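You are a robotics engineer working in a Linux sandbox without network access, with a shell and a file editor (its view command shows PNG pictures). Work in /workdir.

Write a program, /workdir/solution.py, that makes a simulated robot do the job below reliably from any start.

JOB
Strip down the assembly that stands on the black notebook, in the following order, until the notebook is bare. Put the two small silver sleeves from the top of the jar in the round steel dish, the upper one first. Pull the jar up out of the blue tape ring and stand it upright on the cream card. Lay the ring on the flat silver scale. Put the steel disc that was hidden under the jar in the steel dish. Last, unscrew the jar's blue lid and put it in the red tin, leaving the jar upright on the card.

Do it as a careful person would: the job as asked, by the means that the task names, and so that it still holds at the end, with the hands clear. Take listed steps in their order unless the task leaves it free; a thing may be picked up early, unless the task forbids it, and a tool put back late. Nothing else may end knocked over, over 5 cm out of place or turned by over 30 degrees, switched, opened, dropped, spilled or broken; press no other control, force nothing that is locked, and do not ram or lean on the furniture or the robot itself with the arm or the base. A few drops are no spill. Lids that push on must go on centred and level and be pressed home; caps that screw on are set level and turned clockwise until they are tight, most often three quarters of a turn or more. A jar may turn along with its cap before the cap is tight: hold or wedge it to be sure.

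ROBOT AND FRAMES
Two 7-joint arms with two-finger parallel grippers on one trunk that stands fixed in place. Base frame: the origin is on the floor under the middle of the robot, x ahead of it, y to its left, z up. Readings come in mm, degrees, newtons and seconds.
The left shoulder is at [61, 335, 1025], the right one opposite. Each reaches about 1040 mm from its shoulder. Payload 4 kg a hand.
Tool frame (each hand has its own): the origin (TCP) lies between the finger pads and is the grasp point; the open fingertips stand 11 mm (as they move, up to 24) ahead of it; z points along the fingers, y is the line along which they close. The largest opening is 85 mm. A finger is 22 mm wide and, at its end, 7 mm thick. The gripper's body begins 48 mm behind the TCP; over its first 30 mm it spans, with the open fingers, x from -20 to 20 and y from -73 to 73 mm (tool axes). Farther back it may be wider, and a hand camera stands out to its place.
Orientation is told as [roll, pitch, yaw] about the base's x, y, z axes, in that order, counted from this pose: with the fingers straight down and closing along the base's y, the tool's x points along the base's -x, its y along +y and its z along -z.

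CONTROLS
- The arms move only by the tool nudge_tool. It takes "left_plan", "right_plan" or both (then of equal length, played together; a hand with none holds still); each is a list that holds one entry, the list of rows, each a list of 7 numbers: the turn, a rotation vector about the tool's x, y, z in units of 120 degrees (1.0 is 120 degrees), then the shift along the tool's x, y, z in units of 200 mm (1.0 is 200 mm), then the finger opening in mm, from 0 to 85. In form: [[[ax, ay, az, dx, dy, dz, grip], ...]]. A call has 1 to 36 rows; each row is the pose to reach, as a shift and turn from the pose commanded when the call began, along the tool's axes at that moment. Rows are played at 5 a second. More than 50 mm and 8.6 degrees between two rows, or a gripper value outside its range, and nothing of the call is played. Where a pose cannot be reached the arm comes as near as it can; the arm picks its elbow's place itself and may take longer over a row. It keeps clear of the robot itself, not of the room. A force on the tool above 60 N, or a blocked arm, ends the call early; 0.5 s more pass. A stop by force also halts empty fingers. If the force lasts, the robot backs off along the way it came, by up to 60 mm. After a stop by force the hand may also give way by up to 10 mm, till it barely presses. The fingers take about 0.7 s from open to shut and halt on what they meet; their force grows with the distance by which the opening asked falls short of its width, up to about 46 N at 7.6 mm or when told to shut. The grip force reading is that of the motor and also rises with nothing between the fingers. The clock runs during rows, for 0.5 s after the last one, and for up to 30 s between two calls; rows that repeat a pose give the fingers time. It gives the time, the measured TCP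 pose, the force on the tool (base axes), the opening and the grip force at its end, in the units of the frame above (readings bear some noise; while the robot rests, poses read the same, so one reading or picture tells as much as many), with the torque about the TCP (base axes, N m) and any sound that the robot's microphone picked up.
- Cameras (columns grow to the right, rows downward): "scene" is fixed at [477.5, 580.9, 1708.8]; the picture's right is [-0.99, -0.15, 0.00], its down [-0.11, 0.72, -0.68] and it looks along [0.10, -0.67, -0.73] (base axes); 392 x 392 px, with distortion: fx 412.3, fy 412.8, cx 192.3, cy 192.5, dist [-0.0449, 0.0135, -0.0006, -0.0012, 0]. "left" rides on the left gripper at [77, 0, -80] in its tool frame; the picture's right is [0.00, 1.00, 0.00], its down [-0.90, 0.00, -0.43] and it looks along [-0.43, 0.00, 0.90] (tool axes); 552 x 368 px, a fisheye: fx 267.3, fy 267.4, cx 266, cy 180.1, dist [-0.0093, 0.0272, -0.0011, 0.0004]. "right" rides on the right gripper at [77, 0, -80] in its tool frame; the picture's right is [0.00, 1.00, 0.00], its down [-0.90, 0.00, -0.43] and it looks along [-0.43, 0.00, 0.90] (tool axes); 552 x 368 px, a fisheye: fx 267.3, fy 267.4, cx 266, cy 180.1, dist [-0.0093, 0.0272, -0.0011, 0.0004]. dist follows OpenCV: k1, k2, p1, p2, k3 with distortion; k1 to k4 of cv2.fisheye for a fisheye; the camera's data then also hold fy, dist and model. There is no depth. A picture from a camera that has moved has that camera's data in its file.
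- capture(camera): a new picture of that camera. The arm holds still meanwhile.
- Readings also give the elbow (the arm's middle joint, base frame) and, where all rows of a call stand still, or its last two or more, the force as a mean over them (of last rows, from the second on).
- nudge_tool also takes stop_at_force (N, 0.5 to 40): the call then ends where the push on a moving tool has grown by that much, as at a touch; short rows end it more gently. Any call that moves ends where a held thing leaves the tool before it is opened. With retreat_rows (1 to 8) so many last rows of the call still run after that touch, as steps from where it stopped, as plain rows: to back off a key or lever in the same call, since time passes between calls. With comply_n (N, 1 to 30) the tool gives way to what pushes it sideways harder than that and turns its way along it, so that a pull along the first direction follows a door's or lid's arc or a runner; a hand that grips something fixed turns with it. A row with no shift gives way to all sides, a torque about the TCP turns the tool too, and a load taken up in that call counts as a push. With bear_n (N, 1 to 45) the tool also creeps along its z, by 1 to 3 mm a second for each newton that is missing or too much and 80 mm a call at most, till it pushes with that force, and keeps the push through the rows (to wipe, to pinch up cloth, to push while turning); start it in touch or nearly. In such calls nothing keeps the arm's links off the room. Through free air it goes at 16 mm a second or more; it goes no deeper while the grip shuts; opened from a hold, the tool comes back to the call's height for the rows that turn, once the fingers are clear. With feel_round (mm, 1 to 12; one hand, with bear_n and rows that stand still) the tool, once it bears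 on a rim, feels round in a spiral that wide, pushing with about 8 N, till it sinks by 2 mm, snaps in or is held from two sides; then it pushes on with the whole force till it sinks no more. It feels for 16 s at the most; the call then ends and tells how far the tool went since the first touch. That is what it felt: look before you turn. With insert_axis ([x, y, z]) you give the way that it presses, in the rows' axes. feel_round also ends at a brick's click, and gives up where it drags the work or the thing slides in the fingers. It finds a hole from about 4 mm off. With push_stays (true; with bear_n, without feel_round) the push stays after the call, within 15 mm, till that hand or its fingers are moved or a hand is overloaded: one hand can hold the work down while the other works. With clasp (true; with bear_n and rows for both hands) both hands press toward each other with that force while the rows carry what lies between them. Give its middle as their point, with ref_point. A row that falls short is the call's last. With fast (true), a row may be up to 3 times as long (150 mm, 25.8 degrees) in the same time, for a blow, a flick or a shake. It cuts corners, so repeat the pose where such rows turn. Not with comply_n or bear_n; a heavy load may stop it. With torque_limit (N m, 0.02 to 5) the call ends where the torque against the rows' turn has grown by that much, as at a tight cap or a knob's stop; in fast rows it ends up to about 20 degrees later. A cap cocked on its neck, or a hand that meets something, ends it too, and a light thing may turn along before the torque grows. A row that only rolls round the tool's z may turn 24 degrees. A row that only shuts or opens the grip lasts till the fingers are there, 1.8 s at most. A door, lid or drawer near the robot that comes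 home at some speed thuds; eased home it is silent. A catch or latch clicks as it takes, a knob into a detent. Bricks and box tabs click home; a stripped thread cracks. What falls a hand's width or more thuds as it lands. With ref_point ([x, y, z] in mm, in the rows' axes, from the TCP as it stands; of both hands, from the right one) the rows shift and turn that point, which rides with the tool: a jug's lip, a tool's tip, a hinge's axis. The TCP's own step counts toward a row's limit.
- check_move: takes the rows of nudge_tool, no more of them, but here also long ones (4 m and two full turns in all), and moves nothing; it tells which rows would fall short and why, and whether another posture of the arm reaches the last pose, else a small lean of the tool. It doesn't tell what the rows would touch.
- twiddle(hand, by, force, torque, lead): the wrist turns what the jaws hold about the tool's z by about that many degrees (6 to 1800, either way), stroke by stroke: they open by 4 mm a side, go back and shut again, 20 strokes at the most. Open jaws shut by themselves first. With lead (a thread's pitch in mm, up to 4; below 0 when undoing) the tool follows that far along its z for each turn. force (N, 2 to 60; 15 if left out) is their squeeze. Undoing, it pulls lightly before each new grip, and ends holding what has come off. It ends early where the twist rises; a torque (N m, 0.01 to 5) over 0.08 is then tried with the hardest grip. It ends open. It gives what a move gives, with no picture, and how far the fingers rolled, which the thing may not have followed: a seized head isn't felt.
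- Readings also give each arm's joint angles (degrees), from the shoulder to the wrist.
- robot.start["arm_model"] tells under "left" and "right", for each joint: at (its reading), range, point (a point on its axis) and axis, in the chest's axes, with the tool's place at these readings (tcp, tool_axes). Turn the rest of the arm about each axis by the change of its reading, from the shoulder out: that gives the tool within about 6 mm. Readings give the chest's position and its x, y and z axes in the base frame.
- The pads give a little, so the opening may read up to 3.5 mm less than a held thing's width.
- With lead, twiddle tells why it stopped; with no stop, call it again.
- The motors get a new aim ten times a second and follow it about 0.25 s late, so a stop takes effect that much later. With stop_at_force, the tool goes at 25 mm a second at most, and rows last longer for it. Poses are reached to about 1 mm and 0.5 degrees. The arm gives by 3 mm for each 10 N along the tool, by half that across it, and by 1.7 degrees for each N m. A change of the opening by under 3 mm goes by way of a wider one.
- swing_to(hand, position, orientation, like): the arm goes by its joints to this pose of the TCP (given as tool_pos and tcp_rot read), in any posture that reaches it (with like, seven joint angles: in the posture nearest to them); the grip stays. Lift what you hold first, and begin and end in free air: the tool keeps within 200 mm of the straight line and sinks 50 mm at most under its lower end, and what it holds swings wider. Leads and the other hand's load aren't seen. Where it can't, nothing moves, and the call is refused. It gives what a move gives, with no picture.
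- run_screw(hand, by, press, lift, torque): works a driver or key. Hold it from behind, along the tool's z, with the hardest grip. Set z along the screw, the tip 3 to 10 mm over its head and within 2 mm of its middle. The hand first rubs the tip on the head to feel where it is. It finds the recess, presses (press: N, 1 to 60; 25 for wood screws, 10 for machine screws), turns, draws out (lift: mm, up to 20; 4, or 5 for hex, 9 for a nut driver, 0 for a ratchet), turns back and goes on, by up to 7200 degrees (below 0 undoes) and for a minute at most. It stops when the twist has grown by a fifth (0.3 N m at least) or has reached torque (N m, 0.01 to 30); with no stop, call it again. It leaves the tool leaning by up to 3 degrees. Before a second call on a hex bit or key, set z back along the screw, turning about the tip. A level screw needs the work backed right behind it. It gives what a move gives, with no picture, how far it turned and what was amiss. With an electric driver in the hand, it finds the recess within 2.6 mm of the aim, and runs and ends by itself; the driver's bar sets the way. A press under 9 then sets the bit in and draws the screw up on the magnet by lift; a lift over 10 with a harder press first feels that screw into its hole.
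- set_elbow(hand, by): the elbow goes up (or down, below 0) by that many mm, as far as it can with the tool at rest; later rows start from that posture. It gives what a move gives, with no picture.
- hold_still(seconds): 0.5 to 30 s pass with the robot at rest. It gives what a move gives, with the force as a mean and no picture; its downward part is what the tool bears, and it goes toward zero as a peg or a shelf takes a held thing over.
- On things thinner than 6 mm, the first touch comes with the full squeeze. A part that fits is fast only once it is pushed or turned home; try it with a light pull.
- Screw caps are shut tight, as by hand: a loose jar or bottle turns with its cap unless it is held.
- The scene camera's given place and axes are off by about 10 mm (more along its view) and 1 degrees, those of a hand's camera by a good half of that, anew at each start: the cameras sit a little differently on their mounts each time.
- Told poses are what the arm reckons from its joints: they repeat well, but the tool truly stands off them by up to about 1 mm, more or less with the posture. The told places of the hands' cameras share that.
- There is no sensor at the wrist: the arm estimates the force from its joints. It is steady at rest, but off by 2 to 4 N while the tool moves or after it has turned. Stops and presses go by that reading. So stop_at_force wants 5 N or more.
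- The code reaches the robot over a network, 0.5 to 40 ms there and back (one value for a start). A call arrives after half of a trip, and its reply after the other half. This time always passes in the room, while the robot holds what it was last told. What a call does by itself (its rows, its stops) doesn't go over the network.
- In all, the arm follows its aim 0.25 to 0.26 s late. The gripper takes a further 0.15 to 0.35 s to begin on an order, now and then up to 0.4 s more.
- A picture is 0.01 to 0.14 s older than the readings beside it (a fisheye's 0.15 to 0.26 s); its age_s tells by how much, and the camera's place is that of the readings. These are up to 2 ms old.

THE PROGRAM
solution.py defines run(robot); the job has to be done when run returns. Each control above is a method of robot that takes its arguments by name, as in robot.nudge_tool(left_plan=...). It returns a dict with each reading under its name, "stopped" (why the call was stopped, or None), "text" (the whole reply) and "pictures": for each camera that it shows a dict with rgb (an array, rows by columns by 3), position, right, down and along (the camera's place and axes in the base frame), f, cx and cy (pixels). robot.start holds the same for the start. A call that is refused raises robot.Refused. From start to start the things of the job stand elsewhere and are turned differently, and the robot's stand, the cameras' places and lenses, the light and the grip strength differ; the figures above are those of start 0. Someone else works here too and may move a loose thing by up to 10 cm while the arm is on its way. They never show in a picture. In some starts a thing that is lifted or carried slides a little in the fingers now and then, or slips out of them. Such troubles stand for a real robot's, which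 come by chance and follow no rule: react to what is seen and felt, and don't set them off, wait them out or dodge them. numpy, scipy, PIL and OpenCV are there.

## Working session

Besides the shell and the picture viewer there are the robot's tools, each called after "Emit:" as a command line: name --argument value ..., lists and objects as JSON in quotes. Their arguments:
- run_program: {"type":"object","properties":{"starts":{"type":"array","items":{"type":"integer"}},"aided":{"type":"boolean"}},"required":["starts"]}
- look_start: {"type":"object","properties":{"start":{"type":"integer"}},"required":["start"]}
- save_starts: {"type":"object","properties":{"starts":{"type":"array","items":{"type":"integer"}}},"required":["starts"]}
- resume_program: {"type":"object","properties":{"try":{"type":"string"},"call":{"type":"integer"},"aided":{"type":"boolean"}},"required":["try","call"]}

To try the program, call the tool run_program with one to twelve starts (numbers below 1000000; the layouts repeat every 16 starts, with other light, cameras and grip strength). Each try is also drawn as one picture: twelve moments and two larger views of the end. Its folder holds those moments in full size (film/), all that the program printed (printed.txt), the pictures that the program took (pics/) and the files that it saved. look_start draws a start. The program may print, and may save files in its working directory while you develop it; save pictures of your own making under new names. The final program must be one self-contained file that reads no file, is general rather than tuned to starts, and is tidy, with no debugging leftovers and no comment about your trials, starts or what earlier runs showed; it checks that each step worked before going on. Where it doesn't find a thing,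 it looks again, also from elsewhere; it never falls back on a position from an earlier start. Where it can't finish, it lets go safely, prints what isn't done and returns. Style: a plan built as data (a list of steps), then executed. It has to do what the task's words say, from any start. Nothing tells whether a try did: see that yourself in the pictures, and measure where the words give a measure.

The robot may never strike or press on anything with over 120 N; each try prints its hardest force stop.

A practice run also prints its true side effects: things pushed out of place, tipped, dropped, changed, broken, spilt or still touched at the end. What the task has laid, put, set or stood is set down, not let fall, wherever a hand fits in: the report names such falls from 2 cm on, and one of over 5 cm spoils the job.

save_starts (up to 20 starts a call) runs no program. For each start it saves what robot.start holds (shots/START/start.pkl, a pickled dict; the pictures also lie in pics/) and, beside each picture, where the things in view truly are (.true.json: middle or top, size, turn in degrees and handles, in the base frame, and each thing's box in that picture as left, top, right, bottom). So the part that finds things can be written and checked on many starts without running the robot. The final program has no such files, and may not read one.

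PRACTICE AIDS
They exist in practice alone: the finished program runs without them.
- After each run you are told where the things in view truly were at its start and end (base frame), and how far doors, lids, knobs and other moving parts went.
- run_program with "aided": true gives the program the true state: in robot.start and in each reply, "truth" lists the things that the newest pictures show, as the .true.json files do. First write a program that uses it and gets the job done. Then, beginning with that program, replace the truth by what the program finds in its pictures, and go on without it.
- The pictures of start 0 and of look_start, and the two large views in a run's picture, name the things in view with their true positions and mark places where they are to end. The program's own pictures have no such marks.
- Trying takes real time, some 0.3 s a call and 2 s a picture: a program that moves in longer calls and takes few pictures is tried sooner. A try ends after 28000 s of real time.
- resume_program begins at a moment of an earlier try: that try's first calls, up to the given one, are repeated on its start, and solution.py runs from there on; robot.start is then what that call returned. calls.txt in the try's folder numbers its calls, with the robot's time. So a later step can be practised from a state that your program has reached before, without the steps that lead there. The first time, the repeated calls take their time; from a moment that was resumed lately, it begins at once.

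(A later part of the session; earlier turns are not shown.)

Emit:
run_program --starts '[37,43,44,47,33,34,35,39]' --aided true

```text
start 37: the program ran to its end; ended at 246 s after 151 calls; force stops 0; side effects: none; picture: runs/010_start37/film.png
truly, at the start (base frame, mm): aluminium spacer middle [670.0, 175.0, 1046.0], turned -90.0 degrees; steel dish middle [813.0, 540.0, 918.0], turned 148.0 degrees; aluminium spacer middle [670.0, 175.0, 1026.0], turned -90.0 degrees; sample jar middle [670.0, 175.0, 969.0], turned -90.0 degrees; route card middle [542.0, 4.0, 900.0], turned 108.0 degrees; masking tape middle [670.0, 175.0, 925.0], turned -90.0 degrees; parts scale pan top [688.0, -185.0, 918.0], turned -90.0 degrees; steel disc middle [670.0, 175.0, 919.0], turned -90.0 degrees; reject tin middle [723.0, -5.0, 918.0], turned 5.0 degrees; parts scale tare button middle [584.0, -240.0, 919.0], slid to -0.0 (shut 0.0, open 2.0); jar lid middle [670.0, 175.0, 1009.0], turned -90.0 degrees; parts scale middle [670.0, -185.0, 909.0], turned -90.0 degrees
truly, at the end (base frame, mm): aluminium spacer middle [790.0, 520.0, 914.0], turned -62.0 degrees; steel dish middle [809.0, 538.0, 918.0], turned 145.0 degrees; aluminium spacer middle [786.0, 546.0, 914.0], turned -66.0 degrees; sample jar middle [542.0, 6.0, 944.0], turned -90.0 degrees; route card middle [542.0, 4.0, 900.0], turned 108.0 degrees; masking tape middle [683.0, -184.0, 930.0], turned -122.0 degrees; parts scale pan top [688.0, -185.0, 918.0], turned -90.0 degrees; steel disc middle [819.0, 538.0, 910.0], turned -61.0 degrees; reject tin middle [722.0, -6.0, 918.0], turned 5.0 degrees; parts scale tare button middle [584.0, -240.0, 919.0], slid to -0.0 (shut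 0.0, open 2.0); parts scale middle [670.0, -185.0, 909.0], turned -90.0 degrees; notebook middle [670.0, 175.0, 906.0], turned -90.0 degrees; orange switch cable middle [913.0, -454.0, 1069.0]; jar lid middle [725.0, -4.0, 911.0], turned -127.0 degrees
truly, parts that move: parts scale tare button slides from 0 (shut) to 2 (open) mm: -0 at the start, -0 to -0 on the way, -0 at the end
0), ([786.0, 546.0, 914.0], 0)] [('steel dish', [809.0, 538.0, 918.0], 0), ('sample jar', [542.0, 6.0, 944.0], 0), ('masking tape', [683.0, -184.0, 930.0], 0), ('steel disc', [819.0, 538.0, 910.0], 0), ('jar lid', [535.0, -7.0, 1017.0], 1)]
t231.2 left [ 520.  330. 1130.] h0 t35 -> [519.7, 330.6, 1129.5] F[-0.4, -1.1, 3.0] w85.1 q[-11, -3, -9, 105, -2, 44, 3] e[34, 331, 1445]  
t233.5 right [ 682.7  -25.1 1031.3] h27 t12 -> [682.3, -25.0, 1031.4] F[-0.4, -1.7, 1.1] w53.3 q[28, 48, 5, 37, -4, 83, 2] e[341, -190, 1305]  
  look place lid [([790.0, 520.0, 914.0], 0), ([786.0, 546.0, 914.0], 0)] [('steel dish', [809.0, 538.0, 918.0], 0), ('sample jar', [542.0, 6.0, 944.0], 0), ('masking tape', [683.0, -184.0, 930.0], 0), ('steel disc', [819.0, 538.0, 910.0], 0), ('jar lid', [686.0, -24.0, 1013.0], 1)]
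t234.8 right [723.   -5.  974.3] h27 t12 -> [723.0, -5.2, 974.2] F[1.5, -1.2, 1.1] w53.3 q[27, 60, 5, 23, -5, 85, 2] e[386, -170, 1238]  
t238.2 right [723.   -5.  946.3] h27 t12 -> [722.9, -4.8, 946.0] F[-0.5, -0.2, 0.0] w53.3 q[27, 59, 5, 30, -4, 80, 2] e[383, -170, 1242]  
NOTE lid dz 0.0
t239.6 right [723.   -5.  946.3] h27 t12 -> [723.0, -5.4, 947.4] F[-1.1, 0.3, 0.5] w56.9 q[27, 58, 5, 30, -5, 79, 2] e[382, -172, 1244]  
t242.4 right [ 682.7  -25.1 1031.3] h27 t12 -> [682.9, -25.3, 1031.7] F[-0.1, 0.4, -0.8] w57.2 q[27, 49, 5, 36, -4, 84, 2] e[343, -190, 1303]  
  look check lid [([790.0, 520.0, 914.0], 0), ([786.0, 546.0, 914.0], 0)] [('steel dish', [809.0, 538.0, 918.0], 0), ('sample jar', [542.0, 6.0, 944.0], 0), ('masking tape', [683.0, -184.0, 930.0], 0), ('steel disc', [819.0, 538.0, 910.0], 0), ('jar lid', [725.0, -4.0, 911.0], 0)]
t245.2 right [ 600. -300. 1150.] h0 t27 -> [599.8, -300.7, 1149.9] F[-1.9, 0.8, -1.4] w57.2 q[13, 12, 12, 80, -2, 61, -1] e[146, -315, 1436]  
  look end [([790.0, 520.0, 914.0], 0), ([786.0, 546.0, 914.0], 0)] [('steel dish', [809.0, 538.0, 918.0], 0), ('sample jar', [542.0, 6.0, 944.0], 0), ('masking tape', [683.0, -184.0, 930.0], 0), ('steel disc', [819.0, 538.0, 910.0], 0), ('jar lid', [725.0, -4.0, 911.0], 0)]
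t246.3 left [ 600.  300. 1150.] h0 t27 -> [600.1, 299.3, 1149.6] F[0.1, -1.9, 1.2] w85.1 q[-5, 12, -12, 80, 6, 61, -8] e[148, 343, 1436]  
  look end [([790.0, 520.0, 914.0], 0), ([786.0, 546.0, 914.0], 0)] [('steel dish', [809.0, 538.0, 918.0], 0), ('sample jar', [542.0, 6.0, 944.0], 0), ('masking tape', [683.0, -184.0, 930.0], 0), ('steel disc', [819.0, 538.0, 910.0], 0), ('jar lid', [725.0, -4.0, 911.0], 0)]

start 43: the program ran to its end; ended at 234 s after 152 calls; force stops 0; side effects: reject tin was pushed out of place; jar/cap is still touched; reject tin is still touched; picture: runs/010_start43/film.png
truly, at the start (base frame, mm): aluminium spacer middle [672.0, 150.0, 1046.0], turned -90.0 degrees; steel dish middle [851.0, 203.0, 918.0], turned -113.0 degrees; aluminium spacer middle [672.0, 150.0, 1026.0], turned -90.0 degrees; sample jar middle [672.0, 150.0, 969.0], turned -90.0 degrees; route card middle [608.0, -16.0, 900.0], turned -165.0 degrees; masking tape middle [672.0, 150.0, 925.0], turned -90.0 degrees; parts scale pan top [690.0, -210.0, 918.0], turned -90.0 degrees; steel disc middle [672.0, 150.0, 919.0], turned -90.0 degrees; reject tin middle [842.0, 42.0, 918.0], turned 12.0 degrees; jar lid middle [672.0, 150.0, 1009.0], turned -90.0 degrees; parts scale tare button middle [586.0, -265.0, 919.0], slid to -0.0 (shut 0.0, open 2.0); notebook middle [672.0, 150.0, 906.0], turned -90.0 degrees; parts scale middle [672.0, -210.0, 909.0], turned -90.0 degrees
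truly, at the end (base frame, mm): aluminium spacer middle [820.0, 194.0, 914.0], turned -88.0 degrees; steel dish middle [845.0, 202.0, 918.0], turned -117.0 degrees; aluminium spacer middle [828.0, 219.0, 914.0], turned -84.0 degrees; sample jar middle [609.0, -15.0, 944.0], turned -98.0 degrees; route card middle [608.0, -16.0, 900.0], turned -165.0 degrees; masking tape middle [685.0, -209.0, 930.0], turned -124.0 degrees; parts scale pan top [690.0, -210.0, 918.0], turned -90.0 degrees; steel disc middle [855.0, 200.0, 910.0], turned -83.0 degrees; reject tin middle [601.0, -299.0, 1122.0], turned -14.0 degrees; jar lid middle [606.0, -299.0, 1132.0], turned 139.0 degrees; parts scale tare button middle [586.0, -265.0, 919.0], slid to -0.0 (shut 0.0, open 2.0); parts scale middle [672.0, -210.0, 909.0], turned -90.0 degrees; notebook middle [672.0, 150.0, 906.0], turned -90.0 degrees; orange switch cable middle [963.0, -454.0, 1069.0]
truly, parts that move: parts scale tare button slides from 0 (shut) to 2 (open) mm: -0 at the start, -0 to -0 on the way, -0 at the end
-1.3, 1.9, -0.9] w85.2 q[-117, 4, -118, 103, 5, 44, -2] e[35, 346, 1445]  
t218.9 right [ 796.7   20.1 1029.3] h26 t34 -> [796.6, 21.0, 1029.8] F[-0.1, -2.1, 0.1] w54.0 q[29, 51, 11, 40, -11, 56, 5] e[351, -177, 1288]  
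  look place lid [([820.0, 194.0, 914.0], 0), ([828.0, 219.0, 914.0], 0)] [('steel dish', [845.0, 202.0, 918.0], 0), ('sample jar', [609.0, -15.0, 944.0], 0), ('masking tape', [685.0, -209.0, 930.0], 0), ('steel disc', [855.0, 200.0, 910.0], 0), ('jar lid', [805.0, 25.0, 1013.0], 0)]
t220.9 right [837.2  39.7 972.3] h26 t34 -> [837.5, 39.4, 973.0] F[-0.5, -0.5, -1.8] w54.0 q[28, 62, 11, 26, -12, 58, 4] e[394, -163, 1218]  
t224.2 right [837.2  39.7 944.3] h26 t34 -> [837.3, 39.5, 944.9] F[1.4, -1.2, 1.1] w54.0 q[28, 62, 11, 31, -12, 53, 4] e[393, -161, 1218]  
NOTE lid dz 0.0
t226.3 right [837.2  39.7 944.3] h26 t34 -> [837.4, 39.5, 945.0] F[0.1, -1.9, 5.1] w57.2 q[28, 62, 11, 31, -12, 53, 4] e[393, -161, 1219]  
NOTE SHIFT 229.0 reject tin [842.  42. 918.  12.] [ 801.   23. 1002.   12.]
t229.0 right [ 796.7   20.1 1029.3] h26 t34 -> [796.8, 20.3, 1028.9] F[1.6, -0.9, -1.0] w57.6 q[28, 51, 10, 40, -11, 56, 5] e[351, -178, 1288]  
NOTE MOVED reject tin [842.  42. 918.] [ 801.   23. 1001.]
  look check lid [([820.0, 194.0, 914.0], 0), ([828.0, 219.0, 914.0], 0)] [('steel dish', [845.0, 202.0, 918.0], 0), ('sample jar', [609.0, -15.0, 944.0], 0), ('masking tape', [685.0, -209.0, 930.0], 0), ('steel disc', [855.0, 200.0, 910.0], 0), ('jar lid', [804.0, 24.0, 1012.0], 0)]
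NOTE SHIFT 232.9 reject tin [ 801.   23. 1002.   12.] [ 601. -298. 1122.  -14.]
t232.9 right [ 600. -300. 1150.] h0 t27 -> [600.0, -298.7, 1149.8] F[-1.0, -1.4, 0.8] w57.6 q[21, 12, 22, 80, -5, 62, 1] e[146, -302, 1436]  
NOTE MOVED reject tin [ 801.   23. 1001.] [ 601. -298. 1122.]
  look end [([820.0, 194.0, 914.0], 0), ([828.0, 219.0, 914.0], 0)] [('steel dish', [845.0, 202.0, 918.0], 0), ('sample jar', [609.0, -15.0, 944.0], 0), ('masking tape', [685.0, -209.0, 930.0], 0), ('steel disc', [855.0, 200.0, 910.0], 0), ('jar lid', [606.0, -299.0, 1132.0], 7)]
t234.2 left [ 600.  300. 1150.] h0 t27 -> [600.8, 299.6, 1151.1] F[-1.1, 2.5, -1.2] w85.2 q[-138, -19, -120, 78, -24, 66, 17] e[157, 221, 1420]  
  look end [([820.0, 194.0, 914.0], 0), ([828.0, 219.0, 914.0], 0)] [('steel dish', [845.0, 202.0, 918.0], 0), ('sample jar', [609.0, -15.0, 944.0], 0), ('masking tape', [685.0, -209.0, 930.0], 0), ('steel disc', [855.0, 200.0, 910.0], 0), ('jar lid', [606.0, -299.0, 1132.0], 7)]

start 44: the program ran to its end; ended at 449 s after 240 calls; force stops 0; side effects: jar is still touched; jar/cap is still touched; picture: runs/010_start44/film.png
truly, at the start (base frame, mm): aluminium spacer middle [611.0, 100.0, 1046.0], turned -90.0 degrees; steel dish middle [614.0, 406.0, 918.0], turned -73.0 degrees; aluminium spacer middle [611.0, 100.0, 1026.0], turned -90.0 degrees; sample jar middle [611.0, 100.0, 969.0], turned -90.0 degrees; route card middle [764.0, -55.0, 900.0], turned 172.0 degrees; masking tape middle [611.0, 100.0, 925.0], turned -90.0 degrees; parts scale pan top [629.0, -260.0, 918.0], turned -90.0 degrees; steel disc middle [611.0, 100.0, 919.0], turned -90.0 degrees; reject tin middle [799.0, -222.0, 918.0], turned 79.0 degrees; jar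 lid middle [611.0, 100.0, 1009.0], turned -90.0 degrees; parts scale tare button middle [525.0, -315.0, 919.0], slid to -0.0 (shut 0.0, open 2.0); notebook middle [611.0, 100.0, 906.0], turned -90.0 degrees; parts scale middle [611.0, -260.0, 909.0], turned -90.0 degrees
truly, at the end (base frame, mm): aluminium spacer middle [592.0, 391.0, 914.0], turned -65.0 degrees; steel dish middle [614.0, 406.0, 918.0], turned -73.0 degrees; aluminium spacer middle [589.0, 416.0, 914.0], turned -54.0 degrees; sample jar middle [763.0, -56.0, 944.0], turned -107.0 degrees; route card middle [764.0, -55.0, 900.0], turned 172.0 degrees; masking tape middle [628.0, -259.0, 930.0], turned -122.0 degrees; parts scale pan top [629.0, -260.0, 918.0], turned -90.0 degrees; steel disc middle [624.0, 407.0, 910.0], turned -59.0 degrees; reject tin middle [799.0, -222.0, 918.0], turned 79.0 degrees; jar lid middle [762.0, -55.0, 988.0], turned -155.0 degrees; notebook middle [611.0, 100.0, 906.0], turned -90.0 degrees; parts scale middle [611.0, -260.0, 909.0], turned -90.0 degrees; marked pin middle [1011.0, -158.0, 935.0], turned -36.0 degrees; marked pin middle [1011.0, -167.0, 935.0], turned -25.0 degrees; marked pin middle [1011.0, -176.0, 935.0], turned -77.0 degrees; marked pin middle [1019.0, -158.0, 935.0], turned 7.0 degrees
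truly, parts that move: parts scale tare button slides from 0 (shut) to 2 (open) mm: -0 at the start, -0 to -0 on the way, -0 at the end
ght [ 761.6  -63.7 1000.8] h76 t30 -> [761.1, -62.9, 1000.3] F[0.2, -1.2, 3.1] w64.3 q[7, 59, -12, 26, -16, 81, 64] e[419, -289, 1240]  
t432.6 right [ 759.9  -63.2 1000.8] h66 t30 -> [760.0, -62.9, 1000.5] F[0.1, -1.6, 2.3] w64.3 q[8, 54, -10, 38, -16, 71, 56] e[396, -289, 1274]  
t434.3 right [ 759.9  -63.2 1000.8] h66 t30 -> [760.2, -63.7, 1002.0] F[3.5, -2.5, 4.7] w54.0 q[8, 53, -10, 39, -16, 70, 56] e[393, -289, 1279]  
t437.2 right [ 761.6  -63.7 1000.9] h76 t30 -> [762.0, -64.2, 1001.9] F[-0.3, -2.3, 6.0] w54.0 q[7, 60, -12, 25, -16, 82, 64] e[420, -289, 1238]  
t439.4 right [ 761.6  -63.7 1000.9] h76 t30 -> [760.8, -63.6, 999.7] F[-0.2, 1.0, 2.3] w64.1 q[7, 59, -13, 26, -16, 81, 64] e[419, -289, 1241]  
t442.3 right [ 759.9  -63.2 1000.9] h66 t30 -> [759.6, -63.3, 1000.6] F[-0.9, 0.8, 3.2] w64.1 q[8, 53, -11, 39, -16, 70, 56] e[395, -290, 1277]  
t443.1 right [ 761.4  -59.9 1005.7] h66 t27 -> [761.5, -60.2, 1003.3] F[0.4, -1.2, 2.3] w64.1 q[10, 56, -9, 32, -14, 76, 53] e[403, -276, 1263]  
t444.6 right [ 761.4  -59.9 1005.7] h66 t27 -> [761.8, -60.1, 1006.6] F[1.4, -1.2, 3.2] w54.0 q[10, 56, -9, 31, -14, 77, 53] e[403, -274, 1262]  
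t446.5 right [ 764.1  -60.4 1005.7] h91 t27 -> [761.4, -61.4, 1006.6] F[5.8, -3.2, 5.2] w54.0 q[10, 69, -11, 3, -15, 97, 64] e[446, -264, 1179] SHORT NOTE ['right hand out of reach, approached as far as the arm can: row 4 (row 4: joint 4 at its end (1 is at the shoulder); short by 3.0 mm and 5.0 degrees)']
NOTE FAIL Trouble('the right hand did not get through: None')
NOTE after scene [('aluminium spacer', [592.0, 391.0, 914.0], 0), ('steel dish', [614.0, 406.0, 918.0], 0), ('aluminium spacer', [589.0, 416.0, 914.0], 0), ('sample jar', [763.0, -56.0, 944.0], 0), ('masking tape', [628.0, -259.0, 930.0], 0), ('steel disc', [624.0, 407.0, 910.0], 0), ('jar lid', [762.0, -55.0, 988.0], 0)]
NOTE after left [('aluminium spacer', [592.0, 391.0, 914.0], 0), ('steel dish', [614.0, 406.0, 918.0], 0), ('aluminium spacer', [589.0, 416.0, 914.0], 0), ('sample jar', [763.0, -56.0, 944.0], 0), ('masking tape', [628.0, -259.0, 930.0], 0), ('steel disc', [624.0, 407.0, 910.0], 0), ('jar lid', [762.0, -55.0, 988.0], 0)]
NOTE after right [('aluminium spacer', [592.0, 391.0, 914.0], 0), ('steel dish', [614.0, 406.0, 918.0], 0), ('aluminium spacer', [589.0, 416.0, 914.0], 0), ('sample jar', [763.0, -56.0, 944.0], 0), ('masking tape', [628.0, -259.0, 930.0], 0), ('steel disc', [624.0, 407.0, 910.0], 0), ('jar lid', [762.0, -55.0, 988.0], 0)]

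start 47: the program ran to its end; ended at 225 s after 152 calls; force stops 0; side effects: reject tin was pushed out of place; reject tin is still touched; picture: runs/010_start47/film.png
truly, at the start (base frame, mm): aluminium spacer middle [606.0, 100.0, 1046.0], turned -90.0 degrees; steel dish middle [622.0, 272.0, 918.0], turned 137.0 degrees; aluminium spacer middle [606.0, 100.0, 1026.0], turned -90.0 degrees; sample jar middle [606.0, 100.0, 969.0], turned -90.0 degrees; route card middle [584.0, -66.0, 900.0], turned 81.0 degrees; masking tape middle [606.0, 100.0, 925.0], turned -90.0 degrees; parts scale pan top [624.0, -260.0, 918.0], turned -90.0 degrees; steel disc middle [606.0, 100.0, 919.0], turned -90.0 degrees; reject tin middle [802.0, 33.0, 918.0], turned -130.0 degrees; jar lid middle [606.0, 100.0, 1009.0], turned -90.0 degrees; parts scale tare button middle [520.0, -315.0, 919.0], slid to -0.0 (shut 0.0, open 2.0); parts scale middle [606.0, -260.0, 909.0], turned -90.0 degrees; notebook middle [606.0, 100.0, 906.0], turned -90.0 degrees
truly, at the end (base frame, mm): aluminium spacer middle [597.0, 266.0, 914.0], turned -79.0 degrees; steel dish middle [622.0, 273.0, 918.0], turned 138.0 degrees; aluminium spacer middle [602.0, 289.0, 914.0], turned -66.0 degrees; sample jar middle [585.0, -66.0, 944.0], turned -100.0 degrees; route card middle [584.0, -66.0, 900.0], turned 81.0 degrees; masking tape middle [623.0, -259.0, 930.0], turned -122.0 degrees; parts scale pan top [624.0, -260.0, 918.0], turned -90.0 degrees; steel disc middle [631.0, 272.0, 910.0], turned -72.0 degrees; reject tin middle [604.0, -300.0, 1123.0], turned -156.0 degrees; jar lid middle [607.0, -300.0, 1116.0], turned -158.0 degrees; parts scale middle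 [606.0, -260.0, 909.0], turned -90.0 degrees; parts scale tare button middle [520.0, -315.0, 919.0], slid to -0.0 (shut 0.0, open 2.0); notebook middle [606.0, 100.0, 906.0], turned -90.0 degrees; orange switch cable middle [913.0, -504.0, 1069.0]; vee block middle [726.0, 600.0, 914.0], turned -90.0 degrees; sample stand middle [836.0, 600.0, 912.0], turned -90.0 degrees
truly, parts that move: parts scale tare button slides from 0 (shut) to 2 (open) mm: -0 at the start, -0 to -0 on the way, -0 at the end
129.2] F[0.5, -1.6, -0.5] w84.8 q[-130, 4, -129, 104, 3, 43, 0] e[32, 339, 1445]  
t212.1 right [ 758.4   11.3 1030.2] h26 t27 -> [758.6, 11.7, 1029.6] F[1.1, 0.3, 0.1] w53.6 q[29, 50, 9, 38, -8, 65, 3] e[346, -180, 1294]  
  look place lid [([597.0, 266.0, 914.0], 0), ([602.0, 289.0, 914.0], 0)] [('steel dish', [622.0, 273.0, 918.0], 0), ('sample jar', [585.0, -66.0, 944.0], 0), ('masking tape', [623.0, -259.0, 930.0], 0), ('steel disc', [631.0, 272.0, 910.0], 0), ('jar lid', [765.0, 15.0, 1012.0], 0)]
t213.3 right [798.7  31.3 973.2] h26 t27 -> [798.6, 30.7, 973.2] F[1.8, -1.3, -2.3] w53.6 q[28, 61, 9, 26, -9, 66, 3] e[387, -164, 1231]  
t216.7 right [798.7  31.3 945.2] h26 t27 -> [798.9, 31.0, 944.6] F[-1.1, -1.0, 1.4] w53.6 q[28, 61, 8, 31, -9, 61, 3] e[387, -163, 1230]  
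NOTE lid dz 0.0
t217.8 right [798.7  31.3 945.2] h26 t27 -> [798.9, 31.3, 945.4] F[-1.0, -0.6, 0.9] w57.2 q[28, 61, 8, 31, -9, 61, 3] e[387, -163, 1230]  
NOTE SHIFT 220.5 reject tin [ 802.   32.  918. -130.] [ 761.   13. 1002. -130.]
t220.5 right [ 758.4   11.3 1030.2] h26 t27 -> [758.1, 11.9, 1029.8] F[-1.9, -0.6, 1.6] w57.2 q[28, 50, 8, 38, -8, 65, 3] e[346, -181, 1295]  
NOTE MOVED reject tin [802.  33. 918.] [ 761.   13. 1002.]
  look check lid [([597.0, 266.0, 914.0], 0), ([602.0, 289.0, 914.0], 0)] [('steel dish', [622.0, 273.0, 918.0], 0), ('sample jar', [585.0, -66.0, 944.0], 0), ('masking tape', [623.0, -259.0, 930.0], 0), ('steel disc', [631.0, 272.0, 910.0], 0), ('jar lid', [764.0, 15.0, 996.0], 0)]
NOTE SHIFT 224.2 reject tin [ 761.   13. 1002. -130.] [ 604. -300. 1122. -156.]
t224.2 right [ 600. -300. 1150.] h0 t27 -> [601.0, -299.4, 1150.1] F[-2.4, -2.8, 2.5] w57.2 q[19, 12, 19, 80, -4, 61, 0] e[146, -307, 1436]  
NOTE MOVED reject tin [ 761.   13. 1002.] [ 604. -300. 1122.]
  look end [([597.0, 266.0, 914.0], 0), ([602.0, 289.0, 914.0], 0)] [('steel dish', [622.0, 273.0, 918.0], 0), ('sample jar', [585.0, -66.0, 944.0], 0), ('masking tape', [623.0, -259.0, 930.0], 0), ('steel disc', [631.0, 272.0, 910.0], 0), ('jar lid', [607.0, -300.0, 1116.0], 0)]
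t225.4 left [ 600.  300. 1150.] h0 t27 -> [600.0, 299.4, 1149.1] F[0.4, -0.9, -0.6] w84.8 q[-142, -17, -129, 79, -19, 64, 14] e[151, 241, 1426]  
  look end [([597.0, 266.0, 914.0], 0), ([602.0, 289.0, 914.0], 0)] [('steel dish', [622.0, 273.0, 918.0], 0), ('sample jar', [585.0, -66.0, 944.0], 0), ('masking tape', [623.0, -259.0, 930.0], 0), ('steel disc', [631.0, 272.0, 910.0], 0), ('jar lid', [607.0, -300.0, 1116.0], 0)]

start 33: the program ran to its end; ended at 230 s after 152 calls; force stops 0; side effects: reject tin was pushed out of place; jar/cap is still touched; reject tin is still touched; picture: runs/010_start33/film.png
truly, at the start (base frame, mm): aluminium spacer middle [627.0, 100.0, 1046.0], turned -90.0 degrees; steel dish middle [765.0, 391.0, 918.0], turned -66.0 degrees; aluminium spacer middle [627.0, 100.0, 1026.0], turned -90.0 degrees; sample jar middle [627.0, 100.0, 969.0], turned -90.0 degrees; route card middle [612.0, -61.0, 900.0], turned 180.0 degrees; masking tape middle [627.0, 100.0, 925.0], turned -90.0 degrees; parts scale pan top [645.0, -260.0, 918.0], turned -90.0 degrees; steel disc middle [627.0, 100.0, 919.0], turned -90.0 degrees; reject tin middle [808.0, -138.0, 918.0], turned 7.0 degrees; jar lid middle [627.0, 100.0, 1009.0], turned -90.0 degrees; parts scale tare button middle [541.0, -315.0, 919.0], slid to -0.0 (shut 0.0, open 2.0); notebook middle [627.0, 100.0, 906.0], turned -90.0 degrees; parts scale middle [627.0, -260.0, 909.0], turned -90.0 degrees
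truly, at the end (base frame, mm): aluminium spacer middle [743.0, 376.0, 914.0], turned -77.0 degrees; steel dish middle [764.0, 391.0, 918.0], turned -66.0 degrees; aluminium spacer middle [740.0, 401.0, 914.0], turned -56.0 degrees; sample jar middle [613.0, -62.0, 944.0], turned -102.0 degrees; route card middle [612.0, -61.0, 900.0], turned 180.0 degrees; masking tape middle [643.0, -260.0, 930.0], turned -123.0 degrees; parts scale pan top [645.0, -260.0, 918.0], turned -90.0 degrees; steel disc middle [774.0, 391.0, 910.0], turned -63.0 degrees; reject tin middle [603.0, -300.0, 1123.0], turned -8.0 degrees; jar lid middle [606.0, -300.0, 1132.0], turned -160.0 degrees; parts scale tare button middle [541.0, -315.0, 919.0], slid to -0.0 (shut 0.0, open 2.0); parts scale middle [627.0, -260.0, 909.0], turned -90.0 degrees; notebook middle [627.0, 100.0, 906.0], turned -90.0 degrees; orange switch cable middle [913.0, -504.0, 1069.0]; vee block middle [747.0, 600.0, 914.0], turned -90.0 degrees
truly, parts that move: parts scale tare button slides from 0 (shut) to 2 (open) mm: -0 at the start, -0 to -0 on the way, -0 at the end
, -18, -71, 104, -36, 53, 35] e[62, 193, 1423]  
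t217.9 right [ 760.9 -150.4 1030.2] h15 t27 -> [761.7, -149.8, 1029.9] F[0.2, -1.3, -0.2] w54.0 q[20, 41, 14, 57, -12, 57, 7] e[320, -239, 1343]  
  look place lid [([743.0, 376.0, 914.0], 0), ([740.0, 401.0, 914.0], 0)] [('steel dish', [764.0, 391.0, 918.0], 0), ('sample jar', [613.0, -62.0, 944.0], 0), ('masking tape', [643.0, -260.0, 930.0], 0), ('steel disc', [774.0, 391.0, 910.0], 0), ('jar lid', [769.0, -149.0, 1011.0], 0)]
t219.0 right [ 804.4 -139.   973.2] h15 t27 -> [804.4, -138.6, 972.9] F[0.9, -2.1, 1.5] w54.0 q[19, 49, 13, 50, -13, 55, 7] e[364, -230, 1298]  
t222.3 right [ 804.4 -139.   945.2] h15 t27 -> [803.9, -139.0, 944.2] F[0.0, 0.6, -0.3] w54.0 q[19, 50, 12, 54, -13, 51, 8] e[368, -228, 1292]  
NOTE lid dz 0.0
t223.8 right [ 804.4 -139.   945.2] h15 t27 -> [803.9, -139.1, 944.2] F[-0.3, 0.2, -1.4] w56.9 q[19, 50, 12, 54, -13, 50, 8] e[368, -228, 1293]  
NOTE SHIFT 226.4 reject tin [ 808. -139.  918.    7.] [ 764. -150. 1004.    7.]
t226.4 right [ 760.9 -150.4 1030.2] h15 t27 -> [760.1, -149.4, 1029.9] F[0.0, -0.4, -0.9] w57.1 q[20, 40, 13, 58, -11, 56, 6] e[317, -240, 1346]  
NOTE MOVED reject tin [ 808. -138.  918.] [ 764. -150. 1004.]
  look check lid [([743.0, 376.0, 914.0], 0), ([740.0, 401.0, 914.0], 0)] [('steel dish', [764.0, 391.0, 918.0], 0), ('sample jar', [613.0, -62.0, 944.0], 0), ('masking tape', [643.0, -260.0, 930.0], 0), ('steel disc', [774.0, 391.0, 910.0], 0), ('jar lid', [767.0, -148.0, 1012.0], 1)]
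NOTE SHIFT 228.8 reject tin [ 764. -150. 1004.    7.] [ 603. -300. 1123.   -8.]
t228.8 right [ 600. -300. 1150.] h0 t27 -> [599.4, -300.0, 1149.4] F[0.6, 0.8, -0.3] w57.1 q[20, 12, 22, 81, -5, 61, 1] e[145, -304, 1436]  
NOTE MOVED reject tin [ 764. -150. 1004.] [ 603. -300. 1123.]
  look end [([743.0, 376.0, 914.0], 0), ([740.0, 401.0, 914.0], 0)] [('steel dish', [764.0, 391.0, 918.0], 0), ('sample jar', [613.0, -62.0, 944.0], 0), ('masking tape', [643.0, -260.0, 930.0], 0), ('steel disc', [774.0, 391.0, 910.0], 0), ('jar lid', [606.0, -300.0, 1131.0], 1)]
t229.9 left [ 600.  300. 1150.] h0 t27 -> [600.4, 299.8, 1149.7] F[1.2, 1.8, -2.1] w85.2 q[-129, -28, -98, 78, -40, 72, 27] e[177, 165, 1394]  
  look end [([743.0, 376.0, 914.0], 0), ([740.0, 401.0, 914.0], 0)] [('steel dish', [764.0, 391.0, 918.0], 0), ('sample jar', [613.0, -62.0, 944.0], 0), ('masking tape', [643.0, -260.0, 930.0], 0), ('steel disc', [774.0, 391.0, 910.0], 0), ('jar lid', [606.0, -300.0, 1132.0], 1)]

start 34: the program ran to its end; ended at 242 s after 156 calls; force stops 0; side effects: reject tin was pushed out of place; jar/cap is still touched; reject tin is still touched; picture: runs/010_start34/film.png
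truly, at the start (base frame, mm): aluminium spacer middle [663.0, 150.0, 1046.0], turned -90.0 degrees; steel dish middle [679.0, 536.0, 918.0], turned -26.0 degrees; aluminium spacer middle [663.0, 150.0, 1026.0], turned -90.0 degrees; sample jar middle [663.0, 150.0, 969.0], turned -90.0 degrees; route card middle [603.0, 8.0, 900.0], turned -177.0 degrees; masking tape middle [663.0, 150.0, 925.0], turned -90.0 degrees; parts scale pan top [681.0, -210.0, 918.0], turned -90.0 degrees; steel disc middle [663.0, 150.0, 919.0], turned -90.0 degrees; reject tin middle [839.0, -123.0, 918.0], turned 82.0 degrees; jar lid middle [663.0, 150.0, 1009.0], turned -90.0 degrees; parts scale tare button middle [577.0, -265.0, 919.0], slid to -0.0 (shut 0.0, open 2.0); parts scale middle [663.0, -210.0, 909.0], turned -90.0 degrees; notebook middle [663.0, 150.0, 906.0], turned -90.0 degrees
truly, at the end (base frame, mm): aluminium spacer middle [658.0, 515.0, 914.0], turned -60.0 degrees; steel dish middle [676.0, 533.0, 918.0], turned -28.0 degrees; aluminium spacer middle [651.0, 538.0, 914.0], turned -55.0 degrees; sample jar middle [602.0, 7.0, 944.0], turned -97.0 degrees; route card middle [603.0, 8.0, 900.0], turned -177.0 degrees; masking tape middle [676.0, -209.0, 930.0], turned -122.0 degrees; parts scale pan top [681.0, -210.0, 918.0], turned -90.0 degrees; steel disc middle [686.0, 536.0, 910.0], turned -57.0 degrees; reject tin middle [603.0, -300.0, 1123.0], turned 66.0 degrees; jar lid middle [605.0, -299.0, 1131.0], turned 167.0 degrees; parts scale tare button middle [577.0, -265.0, 919.0], slid to -0.0 (shut 0.0, open 2.0); parts scale middle [663.0, -210.0, 909.0], turned -90.0 degrees; notebook middle [663.0, 150.0, 906.0], turned -90.0 degrees; orange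 switch cable middle [963.0, -454.0, 1069.0]
truly, parts that move: parts scale tare button slides from 0 (shut) to 2 (open) mm: -0 at the start, -0 to -0 on the way, -0 at the end
6, -0.9] w85.1 q[-118, 4, -120, 104, 6, 44, -3] e[34, 347, 1445]  
t230.0 right [ 792.  -135.8 1030.2] h15 t27 -> [791.7, -135.4, 1030.1] F[0.9, -0.4, 2.0] w54.4 q[17, 46, 5, 47, -5, 60, 3] e[350, -249, 1318]  
  look place lid [([658.0, 515.0, 914.0], 0), ([651.0, 538.0, 914.0], 0)] [('steel dish', [676.0, 533.0, 918.0], 0), ('sample jar', [602.0, 7.0, 944.0], 0), ('masking tape', [676.0, -209.0, 930.0], 0), ('steel disc', [686.0, 536.0, 910.0], 0), ('jar lid', [797.0, -134.0, 1011.0], 0)]
t231.5 right [ 835.4 -124.   973.2] h15 t27 -> [835.5, -123.7, 972.9] F[1.1, -0.8, 0.3] w54.4 q[16, 56, 5, 37, -5, 60, 3] e[395, -239, 1263]  
t234.8 right [ 835.4 -124.   945.2] h15 t27 -> [835.0, -123.1, 945.0] F[0.4, -0.1, 1.1] w54.4 q[16, 56, 5, 41, -5, 56, 3] e[398, -237, 1258]  
NOTE lid dz 0.0
t236.1 right [ 835.4 -124.   945.2] h15 t27 -> [835.7, -124.5, 945.0] F[1.7, 0.2, 1.1] w57.4 q[16, 56, 5, 40, -5, 56, 3] e[398, -238, 1258]  
NOTE SHIFT 238.8 reject tin [ 839. -124.  918.   81.] [ 795. -135. 1003.   81.]
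t238.8 right [ 792.  -135.8 1030.2] h15 t27 -> [792.1, -135.8, 1030.3] F[-0.5, -0.3, 1.0] w57.4 q[16, 46, 5, 46, -5, 61, 3] e[352, -250, 1317]  
NOTE MOVED reject tin [ 839. -123.  918.] [ 795. -135. 1003.]
  look check lid [([658.0, 515.0, 914.0], 0), ([651.0, 538.0, 914.0], 0)] [('steel dish', [676.0, 533.0, 918.0], 0), ('sample jar', [602.0, 7.0, 944.0], 0), ('masking tape', [676.0, -209.0, 930.0], 0), ('steel disc', [686.0, 536.0, 910.0], 0), ('jar lid', [797.0, -135.0, 1012.0], 0)]
NOTE SHIFT 241.3 reject tin [ 795. -135. 1003.   81.] [ 603. -300. 1124.   66.]
t241.3 right [ 600. -300. 1150.] h0 t27 -> [599.5, -299.8, 1150.3] F[1.3, -0.1, 2.4] w57.4 q[12, 12, 10, 81, -1, 61, -2] e[144, -318, 1437]  
NOTE MOVED reject tin [ 795. -135. 1003.] [ 603. -300. 1124.]
  look end [([658.0, 515.0, 914.0], 0), ([651.0, 538.0, 914.0], 0)] [('steel dish', [676.0, 533.0, 918.0], 0), ('sample jar', [602.0, 7.0, 944.0], 0), ('masking tape', [676.0, -209.0, 930.0], 0), ('steel disc', [686.0, 536.0, 910.0], 0), ('jar lid', [605.0, -300.0, 1132.0], 0)]
t242.5 left [ 600.  300. 1150.] h0 t27 -> [600.1, 299.4, 1150.1] F[0.0, -2.5, -0.2] w85.1 q[-137, -19, -120, 79, -24, 65, 17] e[155, 222, 1420]  
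  look end [([658.0, 515.0, 914.0], 0), ([651.0, 538.0, 914.0], 0)] [('steel dish', [676.0, 533.0, 918.0], 0), ('sample jar', [602.0, 7.0, 944.0], 0), ('masking tape', [676.0, -209.0, 930.0], 0), ('steel disc', [686.0, 536.0, 910.0], 0), ('jar lid', [605.0, -299.0, 1131.0], 0)]

start 35: the program ran to its end; ended at 232 s after 152 calls; force stops 0; side effects: reject tin was pushed out of place; reject tin is still touched; picture: runs/010_start35/film.png
truly, at the start (base frame, mm): aluminium spacer middle [670.0, 11.0, 1046.0], turned -90.0 degrees; steel dish middle [779.0, 303.0, 918.0], turned -29.0 degrees; aluminium spacer middle [670.0, 11.0, 1026.0], turned -90.0 degrees; sample jar middle [670.0, 11.0, 969.0], turned -90.0 degrees; route card middle [643.0, -136.0, 900.0], turned -11.0 degrees; masking tape middle [670.0, 11.0, 925.0], turned -90.0 degrees; parts scale pan top [688.0, -349.0, 918.0], turned -90.0 degrees; steel disc middle [670.0, 11.0, 919.0], turned -90.0 degrees; reject tin middle [788.0, -153.0, 918.0], turned 122.0 degrees; jar lid middle [670.0, 11.0, 1009.0], turned -90.0 degrees; parts scale tare button middle [584.0, -404.0, 919.0], slid to -0.0 (shut 0.0, open 2.0)
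truly, at the end (base frame, mm): aluminium spacer middle [751.0, 292.0, 914.0], turned -59.0 degrees; steel dish middle [775.0, 302.0, 918.0], turned -30.0 degrees; aluminium spacer middle [754.0, 316.0, 914.0], turned -63.0 degrees; sample jar middle [642.0, -133.0, 944.0], turned -95.0 degrees; route card middle [643.0, -136.0, 900.0], turned -11.0 degrees; masking tape middle [687.0, -348.0, 930.0], turned -122.0 degrees; parts scale pan top [688.0, -349.0, 918.0], turned -90.0 degrees; steel disc middle [785.0, 301.0, 910.0], turned -64.0 degrees; reject tin middle [605.0, -299.0, 1124.0], turned 107.0 degrees; jar lid middle [607.0, -300.0, 1118.0], turned -178.0 degrees; parts scale middle [670.0, -349.0, 909.0], turned -90.0 degrees; parts scale tare button middle [584.0, -404.0, 919.0], slid to -0.0 (shut 0.0, open 2.0); vee block middle [790.0, 511.0, 914.0], turned -90.0 degrees; notebook middle [670.0, 11.0, 906.0], turned -90.0 degrees; orange switch cable middle [913.0, -554.0, 1069.0]; aluminium tag middle [775.0, 611.0, 901.0], turned -93.0 degrees
truly, parts that move: parts scale tare button slides from 0 (shut) to 2 (open) mm: -0 at the start, -0 to -0 on the way, -0 at the end
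18, -3, -17, 104, -2, 44, 2] e[35, 328, 1445]  
t218.9 right [ 740.7 -164.8 1030.2] h14 t27 -> [741.1, -163.6, 1029.3] F[1.9, 1.0, -0.9] w53.7 q[20, 37, 12, 64, -10, 53, 6] e[299, -249, 1362]  
  look place lid [([751.0, 292.0, 914.0], 0), ([754.0, 316.0, 914.0], 0)] [('steel dish', [775.0, 302.0, 918.0], 0), ('sample jar', [642.0, -133.0, 944.0], 0), ('masking tape', [687.0, -348.0, 930.0], 0), ('steel disc', [785.0, 301.0, 910.0], 0), ('jar lid', [749.0, -162.0, 1011.0], 1)]
t220.1 right [ 784.4 -153.9  973.2] h14 t27 -> [784.6, -153.8, 973.7] F[0.7, 1.6, -2.3] w53.9 q[18, 46, 11, 58, -12, 51, 7] e[347, -241, 1319]  
t223.4 right [ 784.4 -153.9  945.2] h14 t27 -> [784.2, -154.1, 944.4] F[-0.5, -1.1, 4.0] w53.9 q[18, 47, 11, 61, -12, 47, 7] e[353, -239, 1313]  
NOTE lid dz 0.0
t224.8 right [ 784.4 -153.9  945.2] h14 t27 -> [784.0, -154.1, 944.4] F[0.7, -0.7, 4.0] w57.2 q[18, 46, 11, 62, -12, 46, 8] e[351, -240, 1315]  
NOTE SHIFT 227.7 reject tin [ 788. -153.  918.  121.] [ 744. -164. 1003.  121.]
t227.7 right [ 740.7 -164.8 1030.2] h14 t27 -> [740.7, -165.1, 1029.4] F[0.1, 0.3, 0.2] w57.2 q[20, 36, 12, 64, -10, 53, 6] e[299, -251, 1362]  
NOTE MOVED reject tin [ 788. -153.  918.] [ 744. -164. 1003.]
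  look check lid [([751.0, 292.0, 914.0], 0), ([754.0, 316.0, 914.0], 0)] [('steel dish', [775.0, 302.0, 918.0], 0), ('sample jar', [642.0, -133.0, 944.0], 0), ('masking tape', [687.0, -348.0, 930.0], 0), ('steel disc', [785.0, 301.0, 910.0], 0), ('jar lid', [747.0, -165.0, 997.0], 1)]
NOTE SHIFT 230.6 reject tin [ 744. -164. 1003.  121.] [ 605. -299. 1124.  107.]
t230.6 right [ 600. -300. 1150.] h0 t27 -> [600.9, -299.5, 1150.6] F[-0.3, -0.8, -0.5] w57.2 q[18, 12, 17, 80, -3, 62, 0] e[148, -308, 1436]  
NOTE MOVED reject tin [ 744. -164. 1003.] [ 605. -299. 1124.]
  look end [([751.0, 292.0, 914.0], 0), ([754.0, 316.0, 914.0], 0)] [('steel dish', [775.0, 302.0, 918.0], 0), ('sample jar', [642.0, -133.0, 944.0], 0), ('masking tape', [687.0, -348.0, 930.0], 0), ('steel disc', [785.0, 301.0, 910.0], 0), ('jar lid', [607.0, -300.0, 1118.0], 1)]
t232.4 left [ 600.  300. 1150.] h0 t27 -> [600.8, 300.9, 1151.4] F[-0.2, 0.2, -1.7] w85.1 q[-14, 14, -25, 79, 11, 62, -11] e[152, 360, 1434]  
  look end [([751.0, 292.0, 914.0], 0), ([754.0, 316.0, 914.0], 0)] [('steel dish', [775.0, 302.0, 918.0], 0), ('sample jar', [642.0, -133.0, 944.0], 0), ('masking tape', [687.0, -348.0, 930.0], 0), ('steel disc', [785.0, 301.0, 910.0], 0), ('jar lid', [607.0, -300.0, 1118.0], 1)]

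start 39: the program ran to its end; ended at 239 s after 156 calls; force stops 0; side effects: reject tin was pushed out of place; jar/cap is still touched; reject tin is still touched; picture: runs/010_start39/film.png
truly, at the start (base frame, mm): aluminium spacer middle [651.0, 150.0, 1046.0], turned -90.0 degrees; steel dish middle [696.0, 390.0, 918.0], turned -137.0 degrees; aluminium spacer middle [651.0, 150.0, 1026.0], turned -90.0 degrees; sample jar middle [651.0, 150.0, 969.0], turned -90.0 degrees; route card middle [612.0, -7.0, 900.0], turned -58.0 degrees; masking tape middle [651.0, 150.0, 925.0], turned -90.0 degrees; parts scale pan top [669.0, -210.0, 918.0], turned -90.0 degrees; steel disc middle [651.0, 150.0, 919.0], turned -90.0 degrees; reject tin middle [823.0, 49.0, 918.0], turned -90.0 degrees; jar lid middle [651.0, 150.0, 1009.0], turned -90.0 degrees; parts scale tare button middle [565.0, -265.0, 919.0], slid to -0.0 (shut 0.0, open 2.0); notebook middle [651.0, 150.0, 906.0], turned -90.0 degrees; parts scale middle [651.0, -210.0, 909.0], turned -90.0 degrees
truly, at the end (base frame, mm): aluminium spacer middle [674.0, 376.0, 914.0], turned -74.0 degrees; steel dish middle [695.0, 390.0, 918.0], turned -137.0 degrees; aluminium spacer middle [672.0, 400.0, 914.0], turned -67.0 degrees; sample jar middle [611.0, -7.0, 944.0], turned -99.0 degrees; route card middle [612.0, -7.0, 900.0], turned -58.0 degrees; masking tape middle [665.0, -209.0, 930.0], turned -123.0 degrees; parts scale pan top [669.0, -210.0, 918.0], turned -90.0 degrees; steel disc middle [705.0, 391.0, 910.0], turned -68.0 degrees; reject tin middle [603.0, -300.0, 1124.0], turned -117.0 degrees; jar lid middle [606.0, -300.0, 1133.0], turned 164.0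 degrees; parts scale tare button middle [565.0, -265.0, 919.0], slid to -0.0 (shut 0.0, open 2.0); parts scale middle [651.0, -210.0, 909.0], turned -90.0 degrees; notebook middle [651.0, 150.0, 906.0], turned -90.0 degrees; orange switch cable middle [963.0, -454.0, 1069.0]
truly, parts that move: parts scale tare button slides from 0 (shut) to 2 (open) mm: -0 at the start, -0 to -0 on the way, -0 at the end
0.2, 1129.3] F[2.8, -0.6, -1.0] w85.3 q[-126, 4, -125, 104, 3, 43, 0] e[33, 340, 1445]  
t225.9 right [ 778.5   26.5 1029.6] h27 t32 -> [779.0, 27.4, 1029.7] F[-0.8, -0.1, -1.2] w54.0 q[28, 50, 7, 40, -7, 58, 3] e[347, -180, 1294]  
  look place lid [([674.0, 376.0, 914.0], 0), ([672.0, 400.0, 914.0], 0)] [('steel dish', [695.0, 390.0, 918.0], 0), ('sample jar', [611.0, -7.0, 944.0], 0), ('masking tape', [665.0, -209.0, 930.0], 0), ('steel disc', [705.0, 391.0, 910.0], 0), ('jar lid', [786.0, 31.0, 1012.0], 0)]
t227.0 right [818.6  46.8 972.6] h27 t32 -> [819.5, 46.6, 973.5] F[-1.5, -0.4, 0.0] w54.0 q[28, 61, 7, 28, -7, 59, 3] e[389, -164, 1229]  
t230.4 right [818.6  46.8 944.6] h27 t32 -> [818.8, 46.6, 943.8] F[0.6, -0.3, 0.9] w54.0 q[28, 61, 6, 33, -7, 54, 3] e[388, -163, 1228]  
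NOTE lid dz 0.0
t231.7 right [818.6  46.8 944.6] h27 t32 -> [818.7, 46.6, 944.5] F[0.4, -0.6, 0.4] w56.8 q[28, 61, 6, 33, -7, 54, 3] e[388, -163, 1228]  
NOTE SHIFT 234.4 reject tin [823.  49. 919. -90.] [ 783.   29. 1003.  -90.]
t234.4 right [ 778.5   26.5 1029.6] h27 t32 -> [778.3, 26.4, 1028.9] F[0.1, -1.0, -1.2] w56.8 q[28, 50, 6, 41, -6, 57, 3] e[347, -183, 1295]  
NOTE MOVED reject tin [823.  49. 918.] [ 783.   29. 1003.]
  look check lid [([674.0, 376.0, 914.0], 0), ([672.0, 400.0, 914.0], 0)] [('steel dish', [695.0, 390.0, 918.0], 0), ('sample jar', [611.0, -7.0, 944.0], 0), ('masking tape', [665.0, -209.0, 930.0], 0), ('steel disc', [705.0, 391.0, 910.0], 0), ('jar lid', [785.0, 30.0, 1012.0], 0)]
NOTE SHIFT 237.6 reject tin [ 783.   29. 1003.  -90.] [ 602. -300. 1125. -117.]
t237.6 right [ 600. -300. 1150.] h0 t27 -> [600.0, -299.8, 1151.1] F[0.1, -0.9, -1.3] w56.8 q[16, 12, 15, 80, -2, 61, -1] e[145, -312, 1436]  
NOTE MOVED reject tin [ 783.   29. 1003.] [ 602. -300. 1125.]
  look end [([674.0, 376.0, 914.0], 0), ([672.0, 400.0, 914.0], 0)] [('steel dish', [695.0, 390.0, 918.0], 0), ('sample jar', [611.0, -7.0, 944.0], 0), ('masking tape', [665.0, -209.0, 930.0], 0), ('steel disc', [705.0, 391.0, 910.0], 0), ('jar lid', [606.0, -300.0, 1133.0], 5)]
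t238.8 left [ 600.  300. 1150.] h0 t27 -> [600.9, 299.9, 1149.9] F[3.3, 0.9, -0.2] w85.3 q[-140, -18, -125, 79, -21, 65, 15] e[154, 232, 1423]  
  look end [([674.0, 376.0, 914.0], 0), ([672.0, 400.0, 914.0], 0)] [('steel dish', [695.0, 390.0, 918.0], 0), ('sample jar', [611.0, -7.0, 944.0], 0), ('masking tape', [665.0, -209.0, 930.0], 0), ('steel disc', [705.0, 391.0, 910.0], 0), ('jar lid', [606.0, -300.0, 1133.0], 5)]
```

```bash
cd /workdir && for d in runs/010*; do echo "== $d $(grep -h 'NOTE\|SHORT' $d/printed.txt | grep -v 'reject tin' | sed 's/NOTE //' | cut -c1-110 | tr '\n' ';')"; done; cat dev/clear.py
```

```text
== runs/010_start33 sleeve tilt 10;setdown dz -0.9;push tilt 14;sleeve tilt 10;setdown dz 0.1;push tilt 16;setdown dz 2.5;setdown dz 0.4;disc tilt 10;setdown dz -0.1;strokes 12 59.220097591378874 149.22009759137887 tin tilt 27;SHIFT 160.7 route card [612. -61. 900. 180.] [ 612.  -61.  900. -180.];SHIFT 161.8 route card [ 612.  -61.  900. -180.] [612. -61. 900. 180.];jar down [-0.1  0.3  0.1];lid dz 0.0;
== runs/010_start34 sleeve tilt 10;setdown dz -0.5;push tilt 10;sleeve tilt 10;setdown dz -0.2;push tilt 10;setdown dz -0.1;setdown dz 2.0;disc tilt 10;setdown dz 1.5;strokes 12 64.21684057459625 129.21684057459623 tin tilt 27;jar down [-0.3  0.   1.4];lid dz 0.0;
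== runs/010_start35 sleeve tilt 20;setdown dz 0.7;push tilt 32;sleeve tilt 20;setdown dz -1.0;push tilt 31;MOVED steel dish [779. 303. 918.] [775. 302. 918.];setdown dz 1.2;setdown dz 0.6;disc tilt 22;setdown dz 0.2;strokes 12 56.01781051178621 141.0178105117862 tin tilt 27;jar down [-0.1  0.1  0.2];lid dz 0.0;
== runs/010_start37 sleeve tilt 25;setdown dz -0.6;push tilt 33;sleeve tilt 25;setdown dz 0.5;push tilt 36;MOVED steel dish [813. 540. 918.] [809. 538. 918.];setdown dz 0.1;setdown dz 2.4;disc tilt 29;setdown dz 20.0;strokes 12 60.49759225844966 150.49759225844966 tin tilt 12;jar down [0.7 0.3 0.4];lid dz 0.0;
== runs/010_start39 sleeve tilt 10;setdown dz -0.5;push tilt 10;sleeve tilt 10;setdown dz -0.9;push tilt 10;setdown dz 1.2;setdown dz 1.4;disc tilt 10;setdown dz 0.6;strokes 12 63.186247010763594 128.1862470107636 tin tilt 32;jar down [-0.6 -0.   0.3];lid dz 0.0;
== runs/010_start43 sleeve tilt 25;setdown dz -1.1;push tilt 36;sleeve tilt 25;SHIFT 73.2 steel dish [ 848.  203.  918. -115.] [ 844.  203.  918. -116.];setdown dz 0.0;push tilt 34;MOVED steel dish [850. 203. 918.] [845. 202. 918.];setdown dz -1.0;setdown dz 0.3;disc tilt 28;setdown dz 0.3;strokes 12 62.40887457662123 137.40887457662123 tin tilt 34;jar down [-0.3  0.4 -0.8];lid dz 0.0;
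== runs/010_start44 sleeve tilt 10;setdown dz -1.4;push tilt 10;sleeve tilt 10;setdown dz 0.4;push tilt 10;setdown dz 0.8;setdown dz -0.5;disc tilt 10;setdown dz -0.1;strokes 30 66.02297984742846 76.02297984742846 tin tilt 27;t446.5 right [ 764.1  -60.4 1005.7] h91 t27 -> [761.4, -61.4, 1006.6] F[5.8, -3.2, 5.2] w54.0 q[10, 69, -11, 3;FAIL Trouble('the right hand did not get through: None');after scene [('aluminium spacer', [592.0, 391.0, 914.0], 0), ('steel dish', [614.0, 406.0, 918.0], 0), ('alumi;after left [('aluminium spacer', [592.0, 391.0, 914.0], 0), ('steel dish', [614.0, 406.0, 918.0], 0), ('alumin;after right [('aluminium spacer', [592.0, 391.0, 914.0], 0), ('steel dish', [614.0, 406.0, 918.0], 0), ('alumi;
== runs/010_start47 sleeve tilt 10;setdown dz -0.7;push tilt 10;sleeve tilt 10;setdown dz -0.7;push tilt 10;setdown dz 1.1;setdown dz -0.9;disc tilt 10;setdown dz 0.6;strokes 12 57.461222068712345 147.46122206871235 tin tilt 27;jar down [ 0.6  0.2 -0.9];lid dz 0.0;
from base import *
from scipy.spatial import cKDTree
def box(x,y,z,s=5):
    g=[np.linspace(a,b,max(2,int((b-a)/s)+1)) for a,b in(x,y,z)]
    return np.stack(np.meshgrid(*g),-1).reshape(-1,3)
def cyl(r,z):
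    a=np.linspace(0,2*np.pi,48); return np.array([[r*np.cos(t),r*np.sin(t),k] for t in a for k in np.arange(z[0],z[1],5)])
def hand(w):
    t=tipl(w); P=[]
    for s in(1,-1):
        P.append(box((-11,11),(w/2,w/2+7.5),(t-38,t),3)*[1,s,1])
        P.append(box((-14,14),(w/2,w/2+33),(t-55,t-38))*[1,s,1])
    P+=[box((-20,20),(-73,73),(-88,-35)),box((-15,15),(-38,38),(-105,-80)),cyl(38,(-150,-100)),cyl(46,(-350,-150)),box((-55,-30),(-15,15),(-120,-83)),box((38,87),(-50,50),(-170,-142))]
    c,s=np.cos(np.radians(25.5)),np.sin(np.radians(25.5))
    B=box((-15,15),(-15,15),(-24,0),4); P.append(np.stack([77+B[:,0]*c-B[:,2]*s,B[:,1],-80+B[:,0]*s+B[:,2]*c-3],-1))
    P.append(box((38,75),(-5,5),(-125,-105)))
    return np.vstack(P)
if __name__=='__main__':
  for th,z,back in((78,945,10),(82,950,8),(72,940,8)):
    R=att(0,th); g=UP(z)-R[:,2]*(tipl(64)-back); H=hand(63)@R.T+g; tr=cKDTree(H)
    print('holder',th,z,'lowest',H[:,2].min().round(1))
    print('   ',list(range(0,181,15)))
    for t2 in(0,10,15,20,25,30,35):
        row=[]
        for hd in range(0,181,15):
            R2=att(hd,t2); g2=UP(985)-R2[:,2]*(tipl(54)-6)
            row.append(int(tr.query(hand(62)@R2.T+g2)[0].min()))
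        print(t2,row)
```

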